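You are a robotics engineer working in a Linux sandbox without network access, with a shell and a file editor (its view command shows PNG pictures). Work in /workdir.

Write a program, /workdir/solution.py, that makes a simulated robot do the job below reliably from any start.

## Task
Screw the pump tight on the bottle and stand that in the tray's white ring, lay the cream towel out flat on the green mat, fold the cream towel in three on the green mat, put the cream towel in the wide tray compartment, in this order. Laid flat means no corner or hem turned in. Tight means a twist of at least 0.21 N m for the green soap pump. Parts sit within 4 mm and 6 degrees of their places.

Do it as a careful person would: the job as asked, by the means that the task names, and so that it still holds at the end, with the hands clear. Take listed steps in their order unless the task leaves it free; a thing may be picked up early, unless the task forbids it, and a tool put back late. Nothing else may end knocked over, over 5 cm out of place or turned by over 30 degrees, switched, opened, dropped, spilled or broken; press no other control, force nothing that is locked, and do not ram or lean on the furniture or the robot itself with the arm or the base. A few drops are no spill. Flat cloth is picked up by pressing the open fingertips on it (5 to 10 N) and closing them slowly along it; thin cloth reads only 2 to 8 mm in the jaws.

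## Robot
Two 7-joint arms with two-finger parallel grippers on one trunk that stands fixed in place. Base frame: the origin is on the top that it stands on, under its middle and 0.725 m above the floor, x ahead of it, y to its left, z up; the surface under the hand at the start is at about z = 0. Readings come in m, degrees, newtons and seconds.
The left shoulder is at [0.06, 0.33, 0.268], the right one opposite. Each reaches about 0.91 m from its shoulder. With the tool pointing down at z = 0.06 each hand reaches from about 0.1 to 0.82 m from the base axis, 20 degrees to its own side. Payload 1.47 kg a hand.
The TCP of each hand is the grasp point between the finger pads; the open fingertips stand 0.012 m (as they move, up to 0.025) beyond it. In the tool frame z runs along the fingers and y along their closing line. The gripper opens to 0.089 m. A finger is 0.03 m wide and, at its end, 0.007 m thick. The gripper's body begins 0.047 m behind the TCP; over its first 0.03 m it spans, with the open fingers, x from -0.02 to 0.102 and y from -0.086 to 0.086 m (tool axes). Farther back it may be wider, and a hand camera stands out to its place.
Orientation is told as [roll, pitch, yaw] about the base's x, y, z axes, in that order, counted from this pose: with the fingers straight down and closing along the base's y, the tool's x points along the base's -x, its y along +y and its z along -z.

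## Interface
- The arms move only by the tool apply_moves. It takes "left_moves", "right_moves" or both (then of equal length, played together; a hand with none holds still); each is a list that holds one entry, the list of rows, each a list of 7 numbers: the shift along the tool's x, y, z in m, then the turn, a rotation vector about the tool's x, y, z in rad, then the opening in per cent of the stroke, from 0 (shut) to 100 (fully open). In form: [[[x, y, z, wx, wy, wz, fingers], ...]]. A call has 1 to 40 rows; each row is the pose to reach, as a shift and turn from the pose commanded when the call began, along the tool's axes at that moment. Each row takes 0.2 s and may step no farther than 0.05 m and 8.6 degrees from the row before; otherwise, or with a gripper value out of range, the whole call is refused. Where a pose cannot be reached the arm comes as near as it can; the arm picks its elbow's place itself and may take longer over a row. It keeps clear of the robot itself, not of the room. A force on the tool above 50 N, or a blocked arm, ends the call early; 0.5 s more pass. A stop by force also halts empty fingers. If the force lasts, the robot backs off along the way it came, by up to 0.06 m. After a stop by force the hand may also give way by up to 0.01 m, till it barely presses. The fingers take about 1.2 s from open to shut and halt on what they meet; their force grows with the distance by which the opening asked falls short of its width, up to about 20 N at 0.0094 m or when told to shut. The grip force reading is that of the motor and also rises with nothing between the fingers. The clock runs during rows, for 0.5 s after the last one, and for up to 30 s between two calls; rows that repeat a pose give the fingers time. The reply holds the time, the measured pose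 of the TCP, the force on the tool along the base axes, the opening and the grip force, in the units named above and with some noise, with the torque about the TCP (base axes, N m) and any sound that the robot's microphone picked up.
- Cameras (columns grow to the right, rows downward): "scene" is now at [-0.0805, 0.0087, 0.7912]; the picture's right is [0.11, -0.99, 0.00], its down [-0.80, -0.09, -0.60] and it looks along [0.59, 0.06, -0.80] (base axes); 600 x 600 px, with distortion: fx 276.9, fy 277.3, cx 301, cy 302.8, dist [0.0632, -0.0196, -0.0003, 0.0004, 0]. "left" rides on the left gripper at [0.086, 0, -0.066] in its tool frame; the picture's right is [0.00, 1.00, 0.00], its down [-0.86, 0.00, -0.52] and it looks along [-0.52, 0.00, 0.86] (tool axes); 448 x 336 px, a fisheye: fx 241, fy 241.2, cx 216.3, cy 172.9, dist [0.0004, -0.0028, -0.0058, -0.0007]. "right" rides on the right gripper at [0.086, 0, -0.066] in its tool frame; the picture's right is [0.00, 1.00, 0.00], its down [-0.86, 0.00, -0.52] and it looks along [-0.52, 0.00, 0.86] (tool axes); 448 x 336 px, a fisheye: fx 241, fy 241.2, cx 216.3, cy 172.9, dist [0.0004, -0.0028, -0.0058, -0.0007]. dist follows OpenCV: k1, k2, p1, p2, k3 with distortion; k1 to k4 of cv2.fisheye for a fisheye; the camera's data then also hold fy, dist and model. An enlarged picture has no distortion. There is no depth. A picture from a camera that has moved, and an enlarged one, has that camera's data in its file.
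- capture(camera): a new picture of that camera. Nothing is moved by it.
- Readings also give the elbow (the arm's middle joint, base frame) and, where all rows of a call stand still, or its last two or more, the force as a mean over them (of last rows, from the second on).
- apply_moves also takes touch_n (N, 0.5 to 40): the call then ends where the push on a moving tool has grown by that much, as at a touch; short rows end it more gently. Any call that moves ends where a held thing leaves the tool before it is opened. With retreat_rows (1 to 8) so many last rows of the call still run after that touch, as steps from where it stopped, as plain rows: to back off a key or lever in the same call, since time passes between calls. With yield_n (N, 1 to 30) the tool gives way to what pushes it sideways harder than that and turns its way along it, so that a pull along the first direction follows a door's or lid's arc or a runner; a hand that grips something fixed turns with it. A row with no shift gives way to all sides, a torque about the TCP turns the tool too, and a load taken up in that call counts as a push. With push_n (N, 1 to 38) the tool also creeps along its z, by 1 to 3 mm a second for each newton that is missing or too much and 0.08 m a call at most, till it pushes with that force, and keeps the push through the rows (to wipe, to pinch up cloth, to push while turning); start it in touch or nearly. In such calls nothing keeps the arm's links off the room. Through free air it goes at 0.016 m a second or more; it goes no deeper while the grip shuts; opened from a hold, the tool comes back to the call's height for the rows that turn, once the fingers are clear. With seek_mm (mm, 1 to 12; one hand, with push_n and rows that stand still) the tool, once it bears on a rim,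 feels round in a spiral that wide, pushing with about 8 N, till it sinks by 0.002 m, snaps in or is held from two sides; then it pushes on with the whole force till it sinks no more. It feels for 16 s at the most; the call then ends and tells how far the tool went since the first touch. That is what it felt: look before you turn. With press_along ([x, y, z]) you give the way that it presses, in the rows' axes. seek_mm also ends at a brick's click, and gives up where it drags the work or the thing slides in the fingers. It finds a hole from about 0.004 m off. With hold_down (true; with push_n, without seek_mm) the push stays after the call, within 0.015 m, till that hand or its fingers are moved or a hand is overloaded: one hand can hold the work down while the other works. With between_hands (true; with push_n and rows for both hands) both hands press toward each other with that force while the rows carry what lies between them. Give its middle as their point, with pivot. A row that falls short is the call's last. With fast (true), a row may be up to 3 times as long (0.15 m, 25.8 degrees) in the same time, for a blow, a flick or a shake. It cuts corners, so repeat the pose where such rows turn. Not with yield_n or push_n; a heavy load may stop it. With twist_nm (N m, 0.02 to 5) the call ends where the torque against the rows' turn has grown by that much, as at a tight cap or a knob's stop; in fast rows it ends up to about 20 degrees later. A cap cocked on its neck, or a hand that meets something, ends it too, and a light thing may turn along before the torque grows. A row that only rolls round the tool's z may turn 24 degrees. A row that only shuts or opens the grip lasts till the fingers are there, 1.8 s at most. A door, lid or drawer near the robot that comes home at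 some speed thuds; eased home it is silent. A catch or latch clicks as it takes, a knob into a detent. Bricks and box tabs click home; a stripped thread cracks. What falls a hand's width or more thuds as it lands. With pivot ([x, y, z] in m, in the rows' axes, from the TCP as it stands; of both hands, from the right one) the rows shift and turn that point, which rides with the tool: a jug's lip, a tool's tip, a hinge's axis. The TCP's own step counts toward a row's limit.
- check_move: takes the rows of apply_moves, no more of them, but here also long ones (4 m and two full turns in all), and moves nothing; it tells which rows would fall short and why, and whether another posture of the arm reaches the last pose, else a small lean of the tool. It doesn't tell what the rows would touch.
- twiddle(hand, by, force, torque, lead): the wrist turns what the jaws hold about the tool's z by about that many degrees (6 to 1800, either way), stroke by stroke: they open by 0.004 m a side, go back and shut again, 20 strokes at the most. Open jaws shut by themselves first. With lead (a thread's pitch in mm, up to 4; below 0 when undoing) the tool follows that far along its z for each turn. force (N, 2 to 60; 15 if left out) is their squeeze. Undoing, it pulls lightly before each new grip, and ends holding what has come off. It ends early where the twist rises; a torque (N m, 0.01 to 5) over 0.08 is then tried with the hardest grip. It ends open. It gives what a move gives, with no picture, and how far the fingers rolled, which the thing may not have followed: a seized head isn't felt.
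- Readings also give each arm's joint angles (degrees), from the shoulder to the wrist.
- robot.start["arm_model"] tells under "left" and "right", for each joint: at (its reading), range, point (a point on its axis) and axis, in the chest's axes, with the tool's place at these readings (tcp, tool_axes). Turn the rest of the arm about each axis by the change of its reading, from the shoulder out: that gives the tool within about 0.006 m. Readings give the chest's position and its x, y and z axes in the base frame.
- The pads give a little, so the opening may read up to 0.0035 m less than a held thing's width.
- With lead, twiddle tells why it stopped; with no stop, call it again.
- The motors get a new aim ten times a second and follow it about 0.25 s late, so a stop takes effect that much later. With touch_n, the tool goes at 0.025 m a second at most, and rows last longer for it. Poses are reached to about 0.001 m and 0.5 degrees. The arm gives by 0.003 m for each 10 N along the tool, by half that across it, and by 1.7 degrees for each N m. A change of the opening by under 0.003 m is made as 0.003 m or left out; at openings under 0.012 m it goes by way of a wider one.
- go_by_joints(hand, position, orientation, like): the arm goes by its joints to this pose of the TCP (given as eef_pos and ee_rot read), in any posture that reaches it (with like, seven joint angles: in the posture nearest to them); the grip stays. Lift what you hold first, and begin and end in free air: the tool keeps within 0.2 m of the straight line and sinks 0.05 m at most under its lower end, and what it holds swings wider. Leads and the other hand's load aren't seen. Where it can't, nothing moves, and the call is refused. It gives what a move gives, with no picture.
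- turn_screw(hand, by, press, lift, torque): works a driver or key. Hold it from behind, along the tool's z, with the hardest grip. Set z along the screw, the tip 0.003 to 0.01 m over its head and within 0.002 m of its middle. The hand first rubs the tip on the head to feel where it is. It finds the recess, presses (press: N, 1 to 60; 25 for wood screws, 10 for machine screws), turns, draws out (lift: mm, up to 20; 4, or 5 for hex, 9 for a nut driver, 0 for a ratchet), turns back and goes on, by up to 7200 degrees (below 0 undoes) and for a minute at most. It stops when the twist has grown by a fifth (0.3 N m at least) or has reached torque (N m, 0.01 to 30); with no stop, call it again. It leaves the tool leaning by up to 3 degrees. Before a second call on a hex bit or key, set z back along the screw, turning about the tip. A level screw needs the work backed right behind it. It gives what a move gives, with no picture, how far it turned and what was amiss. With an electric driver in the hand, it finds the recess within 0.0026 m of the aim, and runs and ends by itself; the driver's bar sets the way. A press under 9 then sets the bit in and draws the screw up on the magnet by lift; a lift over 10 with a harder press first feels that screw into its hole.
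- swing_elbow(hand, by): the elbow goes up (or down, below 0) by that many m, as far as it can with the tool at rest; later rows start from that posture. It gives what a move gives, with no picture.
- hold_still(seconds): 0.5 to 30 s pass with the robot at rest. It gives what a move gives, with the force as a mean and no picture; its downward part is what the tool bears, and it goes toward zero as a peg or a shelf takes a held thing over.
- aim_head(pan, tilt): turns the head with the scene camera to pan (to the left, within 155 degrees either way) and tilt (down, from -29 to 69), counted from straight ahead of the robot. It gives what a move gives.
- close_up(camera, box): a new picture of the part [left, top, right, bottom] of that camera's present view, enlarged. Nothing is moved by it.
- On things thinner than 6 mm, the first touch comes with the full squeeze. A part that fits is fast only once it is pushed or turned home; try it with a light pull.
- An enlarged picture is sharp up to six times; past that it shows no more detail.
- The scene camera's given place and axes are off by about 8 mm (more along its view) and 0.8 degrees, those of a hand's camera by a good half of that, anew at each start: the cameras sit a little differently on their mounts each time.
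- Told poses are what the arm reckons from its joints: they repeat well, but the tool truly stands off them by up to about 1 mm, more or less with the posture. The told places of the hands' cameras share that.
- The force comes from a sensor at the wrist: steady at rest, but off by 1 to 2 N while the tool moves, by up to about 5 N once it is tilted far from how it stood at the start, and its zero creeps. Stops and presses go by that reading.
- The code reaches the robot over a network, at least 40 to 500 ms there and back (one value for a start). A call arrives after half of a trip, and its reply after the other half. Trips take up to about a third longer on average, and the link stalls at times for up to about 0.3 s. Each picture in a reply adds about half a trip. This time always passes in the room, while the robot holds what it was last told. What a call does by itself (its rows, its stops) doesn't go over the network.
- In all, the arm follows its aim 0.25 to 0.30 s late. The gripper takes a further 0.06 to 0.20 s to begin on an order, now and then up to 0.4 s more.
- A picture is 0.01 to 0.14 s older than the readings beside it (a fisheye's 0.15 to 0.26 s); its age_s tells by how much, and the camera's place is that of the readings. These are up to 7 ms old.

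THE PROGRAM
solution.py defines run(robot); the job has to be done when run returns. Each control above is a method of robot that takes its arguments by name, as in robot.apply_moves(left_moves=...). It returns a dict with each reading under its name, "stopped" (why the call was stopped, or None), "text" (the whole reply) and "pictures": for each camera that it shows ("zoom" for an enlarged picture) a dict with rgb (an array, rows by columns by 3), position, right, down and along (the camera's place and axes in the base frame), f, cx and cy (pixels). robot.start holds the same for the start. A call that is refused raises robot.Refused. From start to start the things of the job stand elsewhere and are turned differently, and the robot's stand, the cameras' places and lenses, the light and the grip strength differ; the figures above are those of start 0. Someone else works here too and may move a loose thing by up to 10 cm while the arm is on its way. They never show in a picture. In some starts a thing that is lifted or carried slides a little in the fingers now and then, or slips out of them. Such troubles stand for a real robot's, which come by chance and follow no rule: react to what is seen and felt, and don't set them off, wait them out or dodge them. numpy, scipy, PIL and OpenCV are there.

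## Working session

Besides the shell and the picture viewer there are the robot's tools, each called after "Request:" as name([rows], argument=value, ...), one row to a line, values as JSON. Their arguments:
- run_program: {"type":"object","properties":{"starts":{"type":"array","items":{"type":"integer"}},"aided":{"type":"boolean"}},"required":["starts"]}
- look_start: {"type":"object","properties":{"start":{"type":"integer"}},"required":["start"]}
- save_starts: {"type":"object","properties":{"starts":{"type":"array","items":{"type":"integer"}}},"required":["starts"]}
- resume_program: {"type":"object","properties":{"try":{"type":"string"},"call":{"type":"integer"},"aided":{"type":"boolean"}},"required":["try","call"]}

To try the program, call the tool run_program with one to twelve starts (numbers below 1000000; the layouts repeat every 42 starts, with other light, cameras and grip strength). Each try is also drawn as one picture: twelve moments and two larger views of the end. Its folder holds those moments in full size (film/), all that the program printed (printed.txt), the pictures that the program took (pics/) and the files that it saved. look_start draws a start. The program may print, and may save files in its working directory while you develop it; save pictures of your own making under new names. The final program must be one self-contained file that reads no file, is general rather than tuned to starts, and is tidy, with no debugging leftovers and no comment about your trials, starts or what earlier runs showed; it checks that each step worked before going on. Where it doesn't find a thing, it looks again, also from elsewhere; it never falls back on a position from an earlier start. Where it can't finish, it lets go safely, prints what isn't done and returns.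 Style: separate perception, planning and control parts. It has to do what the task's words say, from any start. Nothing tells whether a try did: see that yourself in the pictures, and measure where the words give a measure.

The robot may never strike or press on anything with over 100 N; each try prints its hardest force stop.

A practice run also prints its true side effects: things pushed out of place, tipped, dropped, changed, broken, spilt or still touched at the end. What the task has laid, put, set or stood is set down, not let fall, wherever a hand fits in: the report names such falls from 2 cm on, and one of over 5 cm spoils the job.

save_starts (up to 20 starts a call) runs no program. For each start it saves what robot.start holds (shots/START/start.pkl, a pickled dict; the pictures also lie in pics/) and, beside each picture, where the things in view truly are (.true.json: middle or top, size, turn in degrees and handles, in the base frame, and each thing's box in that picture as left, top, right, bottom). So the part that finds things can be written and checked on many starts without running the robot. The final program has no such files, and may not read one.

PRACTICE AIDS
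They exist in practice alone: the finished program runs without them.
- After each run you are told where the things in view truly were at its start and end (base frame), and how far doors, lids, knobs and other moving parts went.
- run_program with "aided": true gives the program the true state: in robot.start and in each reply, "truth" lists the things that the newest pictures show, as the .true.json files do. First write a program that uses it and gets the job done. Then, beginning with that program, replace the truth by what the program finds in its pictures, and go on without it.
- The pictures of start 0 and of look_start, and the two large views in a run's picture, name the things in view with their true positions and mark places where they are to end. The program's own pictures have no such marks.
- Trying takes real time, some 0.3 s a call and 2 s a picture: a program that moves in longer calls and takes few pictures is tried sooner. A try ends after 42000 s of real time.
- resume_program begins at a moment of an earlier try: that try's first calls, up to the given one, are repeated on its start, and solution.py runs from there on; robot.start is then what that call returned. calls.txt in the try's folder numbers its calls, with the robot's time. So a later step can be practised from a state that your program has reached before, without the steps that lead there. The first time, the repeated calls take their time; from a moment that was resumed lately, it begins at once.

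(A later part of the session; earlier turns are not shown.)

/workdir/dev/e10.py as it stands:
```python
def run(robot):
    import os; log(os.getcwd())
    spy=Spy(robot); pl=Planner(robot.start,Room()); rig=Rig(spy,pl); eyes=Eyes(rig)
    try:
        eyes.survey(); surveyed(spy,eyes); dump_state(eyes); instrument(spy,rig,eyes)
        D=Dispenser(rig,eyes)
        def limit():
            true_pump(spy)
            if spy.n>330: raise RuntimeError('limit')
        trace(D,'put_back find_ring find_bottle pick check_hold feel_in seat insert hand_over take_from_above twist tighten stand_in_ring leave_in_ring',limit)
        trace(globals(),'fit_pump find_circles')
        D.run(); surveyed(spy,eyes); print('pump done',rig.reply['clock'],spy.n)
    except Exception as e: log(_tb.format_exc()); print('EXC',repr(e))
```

```bash
cd /workdir && cat dev/hooks.py dev/quick.py dev/pv.sh dev/mock.py dev/tv.py dev/tp.py; ./mk.sh dev/wrap.py dev/e10.py
```

```text
import pickle as _pk, time as _tm, traceback as _tb
np.set_printoptions(precision=4,suppress=True,linewidth=200)
_LOG=open('log.txt','w')
def log(*a): print(*a,file=_LOG,flush=True)
class Spy:
    def __init__(s,r):
        s._r=r; s.start=r.start; s.Refused=r.Refused; s.n=0; s.t0=_tm.time(); s.truth={}; s.last=r.start; s.keep=[]; s._note(r.start)
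    def _note(s,r):
        for t in r.get('truth',[]): s.truth[t['name']]=t
    def __getattr__(s,name):
        f=getattr(s._r,name)
        def call(**k):
            s.n+=1
            try: r=f(**k)
            except s.Refused as e:
                log(f'#{s.n} {name} REFUSED {str(e)[:250]}'); raise
            s._note(r)
            if name in('capture','close_up'):
                pic=r['pictures'][k['camera'] if name=='capture' else 'zoom']
                cv2.imwrite(f'p{s.n:03d}.png',pic['rgb'][:,:,::-1])
                _pk.dump(dict(pic=pic,camera=k['camera'],truth=dict(s.truth),reply={a:b for a,b in s.last.items() if a not in('pictures','text')}),open(f'p{s.n:03d}.pkl','wb'))
                log(f'#{s.n} {name} {k}')
            elif 'clock' in r:
                s.last=r
                hs=[h for h in HANDS if h+'_moves' in k or k.get('hand')==h] or HANDS
                o={a:b for a,b in k.items() if not a.endswith('_moves') and a not in('position','orientation','like','hand')}
                ex=[x[:170] for x in r['text'].split('\n') if not x.startswith(('left_','right_','clock','chest','head')) and 'joints allow' not in x]
                for h in hs:
                    log(f"#{s.n} {name[:5]} {o or ''} t={r['clock']}/{_tm.time()-s.t0:.0f} {h[0]} p={r[h+'_eef_pos']} r={r[h+'_ee_rot']} F={r[h+'_force']} T={r[h+'_wrist_torque']} g={r[h+'_finger_gap']}/{r[h+'_grasp_force']}".replace(', ',','))
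                if ex: log('      >>',ex)
            else: log(f'#{s.n} {name}',r['text'][:250])
            return r
        return call
def tw(spy):
    t=spy.truth.get('cream towel')
    if t: log('   towel',t['own_corners'],t['lies_open'],t['top_z'])
    return t
def tp(spy):
    for n in('green soap pump','ribbed bottle'):
        t=spy.truth.get(n)
        if t: log('   ',n,t['centre'],'yaw',t['yaw'],'tilt',t['tilt'],{k:v for k,v in t.items() if k not in('name','centre','yaw','tilt','size','foot_top_z','box')})
def true_room(spy):
    room=Room(); T=spy.truth
    room.mat=Box(T['green mat']['top'],T['green mat']['yaw'],T['green mat']['size'])
    t=T['washstand tray']; room.tray=Box(t['centre'],t['yaw'],t['size'][:2])
    if 'ribbed bottle' in T:
        c=T['ribbed bottle']['centre']; room.things['bottle']=np.array([[c[0],c[1],z,r] for z,r in((0.025,0.028),(0.055,0.028),(0.085,0.018))])
    return room
def quick(spy):
    room=true_room(spy); pl=Planner(spy.start,room); rig=Rig(spy,pl); eyes=Eyes(rig)
    for h in HANDS+HANDS[:1]: rig.rest(h)
    p=eyes._capture('scene'); eyes.casts['scene']=colour_cast([p]); p=Picture(p.data,eyes.casts['scene'])
    mat,err=calibrate([('scene',p.axes,p)],room.mat); q=corrected(p,p.axes,err['scene'])
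    ch=turn(UP,room.mat.yaw-mat.yaw); q=q.carried(ch,room.mat.centre-ch@mat.centre)
    eyes.errors['scene']=np.r_[p.axes.T@(q.position-p.position),p.axes.T@Rotation.from_matrix(q.axes@p.axes.T).as_rotvec()]
    instrument(spy,rig,eyes)
    return rig,eyes
def which(robot): return START_OF.get(round(float(robot.start['pictures']['scene']['f']),3),0)
#!/bin/bash
# compact view of a pump log
python3 - "$@" <<'PY'
import sys,re
L=open(sys.argv[1]+'/log.txt').read().split('\n'); n=int(sys.argv[2]) if len(sys.argv)>2 else 40; skip=int(sys.argv[3]) if len(sys.argv)>3 else 0
out=[]; last=''; num=''; probes=0
for i,l in enumerate(L):
    m=re.match(r'#(\d+)',l)
    if m: num=m[1]
    if "'touch_n': 6" in l: probes+=1
    if l.startswith('LEAVE find_circles') and '0.018' in L[i-1]: out.append(f'{num} neck '+l[19:])
    elif l.startswith('LEAVE fit_pump') and '0.0006' in L[i-1]: out.append(f'{num} hand '+L[i-1].split('Pump(')[1][:58]+' -> '+l[20:])
    elif l.startswith(('RAISE','LEAVE feel_in','LEAVE check_hold','LEAVE find_bottle','LEAVE pick','LEAVE tighten')): out.append(f'{num} '+l[:90]+(f' probes {probes}' if 'feel' in l else '')+' '+re.sub(r'stem \[.*?\] ','',L[i+1].strip())[:110]*('TRUE' in L[i+1])); probes=0
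    elif '>>' in l and ('reach' in l or 'limit' in l or 'left the' in l or 'leant' in l) or 'REFUSED' in l: out.append(f'{num} '+l.strip()[:230])
    elif "'touch_n': 3.5" in l and '>>' in L[i+1] and 'stopped' in L[i+1]: out.append(l[:110]+' TUBE STOP')
print('\n'.join(out[skip:skip+n]))
PY
# kinematic stand-in for the robot, for dry runs
exec(open('/workdir/dev/off.py').read())
class Mock:
    class Refused(Exception): pass
    def __init__(s,st):
        s.start=st; s.arms={h:Arm(st,h) for h in HANDS}; s.q={h:np.radians(st[h+'_joint angles']) for h in HANDS}; s.g={h:0.0888 for h in HANDS}; s.t=0; s.n=0; s.short=[]
    def pose(s,h):
        p,a=s.arms[h].forward(s.q[h][None])[:2]; return p[0],a[0]
    def reply(s,stopped=None,text=''):
        s.n+=1; r=dict(clock=round(s.t,1),stopped=stopped,text=text,pictures={})
        for h in HANDS:
            p,a=s.pose(h); r.update({h+'_eef_pos':p.tolist(),h+'_ee_rot':reading_from_axes(a).tolist(),h+'_finger_gap':s.g[h],h+'_force':[0,0,0],h+'_wrist_torque':[0,0,0],h+'_joint angles':np.degrees(s.q[h]).tolist(),h+'_grasp_force':0})
        return r
    def go_by_joints(s,hand,position,orientation,like):
        s.t+=1.5+np.abs(s.q[hand]-np.radians(like)).max()*0.8; s.q[hand]=np.radians(like); return s.reply()
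    def hold_still(s,seconds): s.t+=seconds; return s.reply()
    def check_move(s,**k): return dict(text='ok')
    def apply_moves(s,touch_n=None,push_n=None,press_along=None,**k):
        stopped=None; text=''
        for key,(rows,) in k.items():
            h=key[:-6]; p0,a0=s.pose(h); last=np.zeros(6); assert 1<=len(rows)<=40,len(rows)
            for r in rows:
                r=np.array(r); assert np.linalg.norm(r[:3]-last[:3])<=0.0501 and np.degrees((Rotation.from_rotvec(last[3:6]).inv()*Rotation.from_rotvec(r[3:6])).magnitude())<8.61 and 0<=r[6]<=100,(r,last); last=r[:6]
                p=p0+a0@r[:3]; a=a0@Rotation.from_rotvec(r[3:6]).as_matrix(); s.g[h]=max(0.004,r[6]/100*0.089)
                if touch_n and (p+a[:,2]*tip_reach(s.g[h]))[2]<0.001: stopped='touch'; break
                q,miss=s.arms[h].solve(s.q[h][None],p[None],a[None],8); s.q[h]=q[0]
                if miss[0]>0.004 or s.arms[h].room_in_joints(q)[0]<0: text='out of reach'; s.short.append((s.n,h,p.round(3)))
        s.t+=0.2*len(rows)+0.7
        return s.reply(stopped,text)
def painted(st,room,poly):
    n=900; f=700; pos=room.mat.centre+[0,0,0.8]
    pic=Picture(dict(rgb=np.zeros((n,n,3),np.uint8),f=f,cx=n/2,cy=n/2,position=pos,right=[0,-1,0],down=[-1,0,0],along=[0,0,-1]))
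    col=lambda k,l:(np.exp([HUES[k][0],0,HUES[k][1]])*l).tolist()
    pic.rgb[:]=col(MAT,80); cv2.fillPoly(pic.rgb,[np.round(pic.project(np.array(poly)*[1,1,0]+[0,0,0.004])*16).astype(np.int32)],col(TOWEL,160),shift=4)
    return pic
def setup(s):
    st,T=load(s); room=true_room(T); m=Mock(st); pl=Planner(st,room); rig=Rig(m,pl); rig.reply={**m.reply(),'pictures':st['pictures']}; eyes=Eyes(rig)
    room.things={'bottle':bottle_balls(room.tray.world(*RING_IN_TRAY,TRAY_FLOOR),True)}
    eyes.poly=None; eyes.towel=lambda *a,**k: Outline(painted(st,room,eyes.poly),room.mat.centre,0.36)
    return m,rig,eyes,Cloth(rig,eyes),T
# compact view of a towel log: tv.py run_dir...
import sys,re
for d in sys.argv[1:]:
    print('=====',d); L=open(d+'/log.txt').read().split('\n'); num=t=''
    for i,l in enumerate(L):
        m=re.match(r'#(\d+)',l)
        if m:
            num=m[1]; mm=re.search(r' t=([\d.]+)',l); t=mm[1] if mm else t
        if l.startswith('LEAVE look'):
            tr=L[i+1].split(']] ')[-1] if 'towel' in L[i+1] else ''
            print(f'{num} t={t} look share',l[24:28],'true',tr)
        elif l.startswith(('VARIANT','RAISE','MISHAP','Traceback','trying')): print(num,l[:140])
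        elif l.startswith('ENTER') and l.split()[1] in('lay_by_hem','lay_by_diagonal','unfold','smooth','fold','stow'): print('   ',re.sub(r'Outline.*','',l[6:150]).replace('Corner',''))
        elif l.startswith('LEAVE') and l.endswith('False'): print('      no')
        elif l.startswith('LEAVE stretch'): print('      span',l[14:])
        elif 'REFUSED' in l or ('>>' in l and ('reach' in l or 'left the' in l)): print(num,l.strip()[:200])
# tp.py out size run_dir... : top views of all scene pictures
exec(open('/workdir/dev/off.py').read())
out,size=sys.argv[1],int(sys.argv[2]); rows=[]
for d in sys.argv[3:]:
    ims=[]
    for f in sorted(glob.glob(d+'/c*.pkl')):
        p,D=loadc(f)
        if D['camera']!='scene' or 'cream towel' not in D['truth'] or 'washstand tray' not in D['truth']: continue
        if ims and D['truth']['cream towel']['own_corners']==last: continue
        last=D['truth']['cream towel']['own_corners']
        room=true_room(D['truth']); st,_=load(0)
        class E: pass
        e=E(); e.rig=E(); e.rig.joints=lambda:D['joints']; e.planner=Planner(st,room)
        o=Outline(p,room.mat.centre,0.36,Eyes.hidden(e,p,'scene')); im=draw_outline(o); n=len(im)
        for k,c in enumerate(last):
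            x,y=((np.array(c)[:2]-o.view.origin[:2])/o.view.cell)[::-1]; cv2.circle(im,(int(n-x),int(n-y)),4,(255,0,255),-1)
        im=cv2.resize(im[30:-30,30:-30],(size,size),interpolation=cv2.INTER_AREA)
        cv2.putText(im,f"{d.split('start')[1]}:{f[-7:-4]} {o.share:.2f}/{D['truth']['cream towel']['lies_open']}",(3,14),0,0.5,(0,255,255),1); ims.append(im)
    rows+=ims
cols=max(1,1900//size)
rows+= [np.zeros_like(rows[0])]*(-len(rows)%cols)
cv2.imwrite(out,np.vstack([np.hstack(rows[i:i+cols]) for i in range(0,len(rows),cols)]))
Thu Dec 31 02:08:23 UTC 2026
```

Request:
run_program(starts=[0,11,12,29,35,43,52,63,80,17,28,38], aided=true)

```text
start 0: the program ran to its end; ended at 366 s after 223 calls; force stops 0; side effects: wash bottle/cap is still touched; picture: runs/021_start0/film.png
truly, at the start (base frame, m): washstand tray middle [0.563, -0.204, 0.01], turned 77.0 degrees; ribbed bottle middle [0.5, -0.164, 0.051], turned 77.0 degrees; green soap pump middle [0.625, -0.195, 0.02], turned -6.0 degrees; cream towel middle [0.355, 0.223, 0.018], its own corners [[0.265, 0.15, 0.007], [0.408, 0.131, 0.003], [0.484, 0.124, 0.003], [0.272, 0.19, 0.058]], 32% lying open; green mat top [0.385, 0.12, 0.0], turned -90.0 degrees; wide tray compartment top [0.571, -0.17, 0.005], turned 77.0 degrees; green soap pump head middle [0.638, -0.132, 0.018], slid to -0.0 (shut 0.0, open 0.009); blank module middle [0.285, 0.392, 0.016], turned -87.0 degrees; blue barred rocker middle [0.375, 0.433, 0.021], turned -90.0 degrees; red switch module middle [0.285, 0.448, 0.018], turned -92.0 degrees; red barred rocker middle [0.375, 0.485, 0.021], turned -90.0 degrees
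truly, at the end (base frame, m): washstand tray middle [0.563, -0.204, 0.01], turned 77.0 degrees; ribbed bottle middle [0.501, -0.331, 0.689], turned -30.0 degrees; green soap pump middle [0.503, -0.331, 0.703], turned -77.0 degrees; cream towel middle [0.355, 0.223, 0.018], its own corners [[0.265, 0.15, 0.007], [0.408, 0.131, 0.003], [0.484, 0.124, 0.003], [0.272, 0.19, 0.058]], 32% lying open; green mat top [0.385, 0.12, 0.0], turned -90.0 degrees; wide tray compartment top [0.571, -0.17, 0.005], turned 77.0 degrees; green soap pump head middle [0.516, -0.337, 0.766], slid to -0.0 (shut 0.0, open 0.009); blue barred rocker middle [0.375, 0.433, 0.021], turned -90.0 degrees; blank module middle [0.285, 0.392, 0.016], turned -87.0 degrees; red barred rocker middle [0.375, 0.485, 0.021], turned -90.0 degrees; rocker board middle [0.375, 0.485, 0.011], turned -90.0 degrees; red switch module middle [0.285, 0.448, 0.018], turned -92.0 degrees; yellow barred rocker middle [0.375, 0.537, 0.021], turned -90.0 degrees; yellow switch module middle [0.287, 0.504, 0.018], turned -86.0 degrees; socket guard middle [0.21, 0.47, 0.011], turned -105.0 degrees; blue switch module middle [0.286, 0.56, 0.018], turned -93.0 degrees
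truly, parts that move: green soap pump head slides from 0 (shut) to 9 (open) mm: -0 at the start, -0 to -0 on the way, -0 at the end
EXC Failure('the bottle is nowhere to be seen')

start 11: the program ran to its end; ended at 309 s after 185 calls; force stops 0; side effects: none; picture: runs/021_start11/film.png
truly, at the start (base frame, m): washstand tray middle [0.227, 0.002, 0.01], turned 171.0 degrees; ribbed bottle middle [0.191, -0.063, 0.051], turned 171.0 degrees; green soap pump middle [0.214, 0.063, 0.02], turned 88.0 degrees; cream towel middle [0.595, 0.026, 0.019], its own corners [[0.595, 0.136, 0.006], [0.522, 0.061, 0.005], [0.444, -0.04, 0.005], [0.62, 0.104, 0.055]], 31% lying open; green mat top [0.52, 0.015, 0.0], turned -180.0 degrees; wide tray compartment top [0.193, 0.008, 0.005], turned 171.0 degrees; green soap pump head middle [0.15, 0.072, 0.018], slid to -0.0 (shut 0.0, open 0.009); blank module middle [0.792, 0.115, 0.016], turned -177.0 degrees
truly, at the end (base frame, m): washstand tray middle [0.227, 0.002, 0.01], turned 171.0 degrees; ribbed bottle middle [0.33, 0.055, 0.051], turned 171.0 degrees; green soap pump middle [0.33, 0.055, 0.059], turned -81.0 degrees; cream towel middle [0.595, 0.026, 0.019], its own corners [[0.595, 0.136, 0.006], [0.522, 0.061, 0.005], [0.444, -0.04, 0.005], [0.62, 0.104, 0.055]], 31% lying open; green mat top [0.52, 0.015, 0.0], turned -180.0 degrees; wide tray compartment top [0.193, 0.008, 0.005], turned 171.0 degrees; green soap pump head middle [0.331, 0.049, 0.123], slid to -0.0 (shut 0.0, open 0.009)
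truly, parts that move: green soap pump head slides from 0 (shut) to 9 (open) mm: -0 at the start, -0 to -0 on the way, -0 at the end
trying the pump again: the bottle did not come along
pump done 309.2 185

start 12: the program ran to its end; ended at 84 s after 55 calls; force stops 0; side effects: wash bottle/cap is still touched; picture: runs/021_start12/film.png
truly, at the start (base frame, m): washstand tray middle [0.294, -0.342, 0.01], turned -169.0 degrees; ribbed bottle middle [0.283, -0.415, 0.051], turned -169.0 degrees; green soap pump middle [0.261, -0.289, 0.02], turned 107.0 degrees; cream towel middle [0.369, 0.046, 0.019], its own corners [[0.257, 0.046, 0.005], [0.332, -0.028, 0.005], [0.445, -0.096, 0.006], [0.288, 0.073, 0.059]], 30% lying open; green mat top [0.335, -0.03, 0.0], turned -90.0 degrees; wide tray compartment top [0.26, -0.348, 0.005], turned -169.0 degrees
truly, at the end (base frame, m): washstand tray middle [0.294, -0.342, 0.01], turned -169.0 degrees; ribbed bottle middle [0.283, -0.415, 0.051], turned -169.0 degrees; green soap pump middle [0.259, -0.289, 0.187], turned 105.0 degrees; cream towel middle [0.369, 0.046, 0.019], its own corners [[0.257, 0.046, 0.005], [0.332, -0.028, 0.005], [0.445, -0.096, 0.006], [0.288, 0.073, 0.059]], 30% lying open; green mat top [0.335, -0.03, 0.0], turned -90.0 degrees; wide tray compartment top [0.26, -0.348, 0.005], turned -169.0 degrees; green soap pump head middle [0.196, -0.3, 0.183], slid to -0.0 (shut 0.0, open 0.009)
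truly, parts that move: green soap pump head slides from 0 (shut) to 9 (open) mm: -0 at the start, -0 to -0 on the way, -0 at the end
trying the pump again: the right arm finds no way
EXC Mishap('the right arm finds no way')

start 29: the program ran to its end; ended at 310 s after 178 calls; force stops 0; side effects: none; picture: runs/021_start29/film.png
truly, at the start (base frame, m): washstand tray middle [0.382, -0.501, 0.01], turned 178.0 degrees; ribbed bottle middle [0.354, -0.57, 0.051], turned 178.0 degrees; green soap pump middle [0.361, -0.442, 0.02], turned 94.0 degrees; cream towel middle [0.431, -0.162, 0.019], its own corners [[0.325, -0.198, 0.007], [0.415, -0.258, 0.023], [0.544, -0.283, 0.005], [0.348, -0.164, 0.059]], 32% lying open; green mat top [0.385, -0.18, 0.0], turned -90.0 degrees; wide tray compartment top [0.347, -0.499, 0.005], turned 178.0 degrees; blank module middle [0.285, 0.092, 0.016], turned -87.0 degrees; blue barred rocker middle [0.375, 0.133, 0.021], turned -90.0 degrees; red switch module middle [0.285, 0.148, 0.018], turned -92.0 degrees; red barred rocker middle [0.375, 0.185, 0.021], turned -90.0 degrees; rocker board middle [0.375, 0.185, 0.011], turned -90.0 degrees; yellow switch module middle [0.287, 0.204, 0.018], turned -86.0 degrees; yellow barred rocker middle [0.375, 0.237, 0.021], turned -90.0 degrees; socket guard middle [0.21, 0.17, 0.011], turned -105.0 degrees
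truly, at the end (base frame, m): washstand tray middle [0.382, -0.501, 0.01], turned 178.0 degrees; ribbed bottle middle [0.476, -0.435, 0.051], turned 143.0 degrees; green soap pump middle [0.476, -0.435, 0.059], turned -19.0 degrees; cream towel middle [0.431, -0.162, 0.019], its own corners [[0.325, -0.198, 0.007], [0.415, -0.258, 0.023], [0.544, -0.283, 0.005], [0.348, -0.164, 0.059]], 32% lying open; green mat top [0.385, -0.18, 0.0], turned -90.0 degrees; wide tray compartment top [0.347, -0.499, 0.005], turned 178.0 degrees; green soap pump head middle [0.482, -0.437, 0.123], slid to -0.0 (shut 0.0, open 0.009)
truly, parts that move: green soap pump head slides from 0 (shut) to 9 (open) mm: -0 at the start, -0 to -0 on the way, -0 at the end
trying the pump again: the bottle did not come along
pump done 309.4 178

start 35: the program ran to its end; ended at 343 s after 226 calls; force stops 0; side effects: none; picture: runs/021_start35/film.png
truly, at the start (base frame, m): washstand tray middle [0.548, -0.037, 0.01], turned 74.0 degrees; ribbed bottle middle [0.487, 0.006, 0.051], turned 74.0 degrees; green soap pump middle [0.61, -0.031, 0.02], turned -9.0 degrees; cream towel middle [0.136, -0.083, 0.019], its own corners [[0.214, -0.161, 0.005], [0.213, -0.058, 0.005], [0.19, 0.072, 0.003], [0.183, -0.153, 0.056]], 30% lying open; green mat top [0.18, -0.015, 0.0], turned 0.0 degrees; wide tray compartment top [0.557, -0.003, 0.005], turned 74.0 degrees; green soap pump head middle [0.626, 0.031, 0.018], slid to -0.0 (shut 0.0, open 0.009)
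truly, at the end (base frame, m): washstand tray middle [0.548, -0.037, 0.01], turned 74.0 degrees; ribbed bottle middle [0.59, -0.145, 0.051], turned 34.0 degrees; green soap pump middle [0.59, -0.145, 0.059], turned 178.0 degrees; cream towel middle [0.136, -0.083, 0.019], its own corners [[0.214, -0.161, 0.005], [0.213, -0.058, 0.005], [0.19, 0.072, 0.003], [0.183, -0.153, 0.056]], 30% lying open; green mat top [0.18, -0.015, 0.0], turned 0.0 degrees; wide tray compartment top [0.557, -0.003, 0.005], turned 74.0 degrees; green soap pump head middle [0.584, -0.145, 0.123], slid to -0.0 (shut 0.0, open 0.009)
truly, parts that move: green soap pump head slides from 0 (shut) to 9 (open) mm: -0 at the start, -0 to -0 on the way, -0 at the end
trying the pump again: the pump does not go into the bottle
pump done 342.5 226

start 43: the program ran to its end; ended at 208 s after 121 calls; force stops 0; side effects: none; picture: runs/021_start43/film.png
truly, at the start (base frame, m): washstand tray middle [0.544, -0.109, 0.01], turned -104.0 degrees; ribbed bottle middle [0.606, -0.15, 0.051], turned -104.0 degrees; green soap pump middle [0.482, -0.118, 0.02], turned 173.0 degrees; cream towel middle [0.158, -0.064, 0.019], its own corners [[0.213, -0.169, 0.007], [0.239, -0.072, 0.007], [0.27, 0.057, 0.006], [0.172, -0.147, 0.052]], 31% lying open; green mat top [0.18, -0.015, 0.0], turned 0.0 degrees; wide tray compartment top [0.536, -0.143, 0.005], turned -104.0 degrees; green soap pump head middle [0.468, -0.18, 0.018], slid to -0.0 (shut 0.0, open 0.009)
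truly, at the end (base frame, m): washstand tray middle [0.544, -0.109, 0.01], turned -104.0 degrees; ribbed bottle middle [0.498, -0.001, 0.051], turned -99.0 degrees; green soap pump middle [0.498, -0.001, 0.059], turned 100.0 degrees; cream towel middle [0.158, -0.064, 0.019], its own corners [[0.213, -0.169, 0.007], [0.239, -0.072, 0.007], [0.27, 0.057, 0.006], [0.172, -0.147, 0.052]], 31% lying open; green mat top [0.18, -0.015, 0.0], turned 0.0 degrees; wide tray compartment top [0.536, -0.143, 0.005], turned -104.0 degrees; green soap pump head middle [0.497, 0.005, 0.123], slid to -0.0 (shut 0.0, open 0.009)
truly, parts that move: green soap pump head slides from 0 (shut) to 9 (open) mm: -0 at the start, -0 to -0 on the way, -0 at the end
pump done 207.8 121

start 52: the program ran to its end; ended at 171 s after 105 calls; force stops 0; side effects: wash bottle is still touched; picture: runs/021_start52/film.png
truly, at the start (base frame, m): washstand tray middle [0.518, 0.063, 0.01], turned -100.0 degrees; ribbed bottle middle [0.583, 0.026, 0.051], turned -100.0 degrees; green soap pump middle [0.457, 0.051, 0.02], turned 176.0 degrees; cream towel middle [0.179, -0.08, 0.019], its own corners [[0.226, -0.186, 0.006], [0.26, -0.093, 0.006], [0.294, 0.035, 0.005], [0.185, -0.165, 0.058]], 31% lying open; green mat top [0.18, -0.015, 0.0], turned 0.0 degrees; wide tray compartment top [0.512, 0.029, 0.005], turned -100.0 degrees; green soap pump head middle [0.447, -0.013, 0.018], slid to -0.0 (shut 0.0, open 0.009)
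truly, at the end (base frame, m): washstand tray middle [0.518, 0.063, 0.01], turned -100.0 degrees; ribbed bottle middle [0.581, 0.027, 0.193], turned -129.0 degrees; green soap pump middle [0.581, 0.027, 0.207], turned -85.0 degrees; cream towel middle [0.179, -0.08, 0.019], its own corners [[0.226, -0.186, 0.006], [0.26, -0.093, 0.006], [0.294, 0.035, 0.005], [0.185, -0.165, 0.058]], 31% lying open; green mat top [0.18, -0.015, 0.0], turned 0.0 degrees; wide tray compartment top [0.512, 0.029, 0.005], turned -100.0 degrees; green soap pump head middle [0.582, 0.02, 0.271], slid to -0.0 (shut 0.0, open 0.009)
truly, parts that move: green soap pump head slides from 0 (shut) to 9 (open) mm: -0 at the start, -0 to -0 on the way, -0 at the end
trying the pump again: the left arm finds no way
EXC Mishap('the right arm finds no way')

start 63: the program ran to its end; ended at 222 s after 129 calls; force stops 0; side effects: none; picture: runs/021_start63/film.png
truly, at the start (base frame, m): washstand tray middle [0.347, -0.335, 0.01], turned -112.0 degrees; ribbed bottle middle [0.402, -0.385, 0.051], turned -112.0 degrees; green soap pump middle [0.284, -0.335, 0.02], turned 165.0 degrees; cream towel middle [0.324, 0.12, 0.018], its own corners [[0.226, 0.057, 0.007], [0.327, 0.025, 0.021], [0.457, 0.022, 0.006], [0.243, 0.098, 0.057]], 32% lying open; green mat top [0.385, 0.02, 0.0], turned -90.0 degrees; wide tray compartment top [0.334, -0.368, 0.005], turned -112.0 degrees; green soap pump head middle [0.262, -0.395, 0.018], slid to -0.0 (shut 0.0, open 0.009)
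truly, at the end (base frame, m): washstand tray middle [0.347, -0.335, 0.01], turned -112.0 degrees; ribbed bottle middle [0.316, -0.223, 0.051], turned -72.0 degrees; green soap pump middle [0.316, -0.223, 0.059], turned 59.0 degrees; cream towel middle [0.324, 0.12, 0.018], its own corners [[0.226, 0.057, 0.007], [0.327, 0.025, 0.021], [0.457, 0.022, 0.006], [0.243, 0.098, 0.057]], 32% lying open; green mat top [0.385, 0.02, 0.0], turned -90.0 degrees; wide tray compartment top [0.334, -0.368, 0.005], turned -112.0 degrees; green soap pump head middle [0.319, -0.217, 0.123], slid to -0.0 (shut 0.0, open 0.009)
truly, parts that move: green soap pump head slides from 0 (shut) to 9 (open) mm: -0 at the start, -0 to -0 on the way, -0 at the end
pump done 222.1 129

start 80: the program ran to its end; ended at 126 s after 80 calls; force stops 0; side effects: wash bottle is still touched; picture: runs/021_start80/film.png
truly, at the start (base frame, m): washstand tray middle [0.258, 0.097, 0.01], turned 75.0 degrees; ribbed bottle middle [0.197, 0.139, 0.051], turned 75.0 degrees; green soap pump middle [0.32, 0.104, 0.02], turned -8.0 degrees; cream towel middle [0.611, 0.086, 0.018], its own corners [[0.536, 0.165, 0.005], [0.534, 0.066, 0.006], [0.557, -0.069, 0.004], [0.571, 0.16, 0.058]], 32% lying open; green mat top [0.52, 0.015, 0.0], turned -180.0 degrees; wide tray compartment top [0.267, 0.131, 0.005], turned 75.0 degrees; green soap pump head middle [0.336, 0.167, 0.018], slid to -0.0 (shut 0.0, open 0.009)
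truly, at the end (base frame, m): washstand tray middle [0.258, 0.097, 0.01], turned 75.0 degrees; ribbed bottle middle [0.274, 0.089, 0.194], turned 47.0 degrees; green soap pump middle [0.275, 0.089, 0.207], turned -1.0 degrees; cream towel middle [0.611, 0.086, 0.018], its own corners [[0.536, 0.165, 0.005], [0.534, 0.066, 0.006], [0.557, -0.069, 0.004], [0.571, 0.16, 0.058]], 32% lying open; green mat top [0.52, 0.015, 0.0], turned -180.0 degrees; wide tray compartment top [0.267, 0.131, 0.005], turned 75.0 degrees; green soap pump head middle [0.281, 0.089, 0.271], slid to -0.0 (shut 0.0, open 0.009)
truly, parts that move: green soap pump head slides from 0 (shut) to 9 (open) mm: -0 at the start, -0 to -0 on the way, -0 at the end
trying the pump again: a pose was out of reach
EXC Mishap('the right arm finds no way')

start 17: the program ran to its end; ended at 443 s after 230 calls; force stops 0; side effects: none; picture: runs/021_start17/film.png
truly, at the start (base frame, m): washstand tray middle [0.451, -0.164, 0.01], turned -116.0 degrees; ribbed bottle middle [0.502, -0.217, 0.051], turned -116.0 degrees; green soap pump middle [0.388, -0.158, 0.02], turned 160.0 degrees; cream towel middle [0.16, -0.026, 0.017], its own corners [[0.199, -0.133, 0.005], [0.265, -0.007, 0.003], [0.288, 0.082, 0.004], [0.163, -0.113, 0.055]], 33% lying open; green mat top [0.18, -0.015, 0.0], turned 0.0 degrees; wide tray compartment top [0.435, -0.195, 0.005], turned -116.0 degrees; green soap pump head middle [0.361, -0.217, 0.018], slid to -0.0 (shut 0.0, open 0.009)
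truly, at the end (base frame, m): washstand tray middle [0.451, -0.164, 0.01], turned -116.0 degrees; ribbed bottle middle [0.429, -0.05, 0.051], turned -104.0 degrees; green soap pump middle [0.429, -0.05, 0.059], turned 96.0 degrees; cream towel middle [0.16, -0.026, 0.017], its own corners [[0.199, -0.133, 0.005], [0.265, -0.007, 0.003], [0.288, 0.082, 0.004], [0.163, -0.113, 0.055]], 33% lying open; green mat top [0.18, -0.015, 0.0], turned 0.0 degrees; wide tray compartment top [0.435, -0.195, 0.005], turned -116.0 degrees; green soap pump head middle [0.428, -0.044, 0.123], slid to -0.0 (shut 0.0, open 0.009)
truly, parts that move: green soap pump head slides from 0 (shut) to 9 (open) mm: -0 at the start, -0 to -0 on the way, -0 at the end
trying the pump again: the bottle did not come along
pump done 442.9 230

start 28: the program ran to its end; ended at 215 s after 131 calls; force stops 0; side effects: none; picture: runs/021_start28/film.png
truly, at the start (base frame, m): washstand tray middle [0.382, -0.311, 0.01], turned 24.0 degrees; ribbed bottle middle [0.376, -0.237, 0.051], turned 24.0 degrees; green soap pump middle [0.426, -0.355, 0.02], turned -59.0 degrees; cream towel middle [0.362, 0.047, 0.019], its own corners [[0.25, 0.036, 0.006], [0.332, -0.029, 0.005], [0.454, -0.088, 0.006], [0.277, 0.069, 0.058]], 31% lying open; green mat top [0.335, -0.03, 0.0], turned -90.0 degrees; wide tray compartment top [0.414, -0.297, 0.005], turned 24.0 degrees; green soap pump head middle [0.484, -0.327, 0.018], slid to -0.0 (shut 0.0, open 0.009); blue barred rocker middle [0.325, 0.283, 0.021], turned -90.0 degrees; blank module middle [0.235, 0.242, 0.016], turned -87.0 degrees; red barred rocker middle [0.325, 0.335, 0.021], turned -90.0 degrees;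 rocker board middle [0.325, 0.335, 0.011], turned -90.0 degrees; red switch module middle [0.235, 0.298, 0.018], turned -92.0 degrees
truly, at the end (base frame, m): washstand tray middle [0.382, -0.311, 0.01], turned 24.0 degrees; ribbed bottle middle [0.325, -0.412, 0.051], turned 41.0 degrees; green soap pump middle [0.325, -0.412, 0.059], turned -100.0 degrees; cream towel middle [0.362, 0.047, 0.019], its own corners [[0.25, 0.036, 0.006], [0.332, -0.029, 0.005], [0.454, -0.088, 0.006], [0.277, 0.069, 0.058]], 31% lying open; green mat top [0.335, -0.03, 0.0], turned -90.0 degrees; wide tray compartment top [0.414, -0.297, 0.005], turned 24.0 degrees; green soap pump head middle [0.324, -0.418, 0.123], slid to -0.0 (shut 0.0, open 0.009)
truly, parts that move: green soap pump head slides from 0 (shut) to 9 (open) mm: -0 at the start, -0 to -0 on the way, -0 at the end
pump done 214.4 131

start 38: the program ran to its end; ended at 131 s after 77 calls; force stops 0; side effects: wash bottle is still touched; picture: runs/021_start38/film.png
truly, at the start (base frame, m): washstand tray middle [0.258, 0.097, 0.01], turned 75.0 degrees; ribbed bottle middle [0.197, 0.139, 0.051], turned 75.0 degrees; green soap pump middle [0.32, 0.104, 0.02], turned -8.0 degrees; cream towel middle [0.611, 0.086, 0.018], its own corners [[0.536, 0.165, 0.005], [0.534, 0.066, 0.006], [0.557, -0.069, 0.004], [0.571, 0.159, 0.058]], 32% lying open; green mat top [0.52, 0.015, 0.0], turned 180.0 degrees; wide tray compartment top [0.267, 0.131, 0.005], turned 75.0 degrees; green soap pump head middle [0.336, 0.167, 0.018], slid to -0.0 (shut 0.0, open 0.009)
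truly, at the end (base frame, m): washstand tray middle [0.258, 0.097, 0.01], turned 75.0 degrees; ribbed bottle middle [0.274, 0.091, 0.195], turned 55.0 degrees; green soap pump middle [0.274, 0.091, 0.208], turned 5.0 degrees; cream towel middle [0.611, 0.086, 0.018], its own corners [[0.536, 0.165, 0.005], [0.534, 0.066, 0.006], [0.557, -0.069, 0.004], [0.571, 0.159, 0.058]], 32% lying open; green mat top [0.52, 0.015, 0.0], turned 180.0 degrees; wide tray compartment top [0.267, 0.131, 0.005], turned 75.0 degrees; green soap pump head middle [0.281, 0.091, 0.272], slid to -0.0 (shut 0.0, open 0.009)
truly, parts that move: green soap pump head slides from 0 (shut) to 9 (open) mm: -0 at the start, -0 to -0 on the way, -0 at the end
trying the pump again: a pose was out of reach
EXC Mishap('the right arm finds no way')
```

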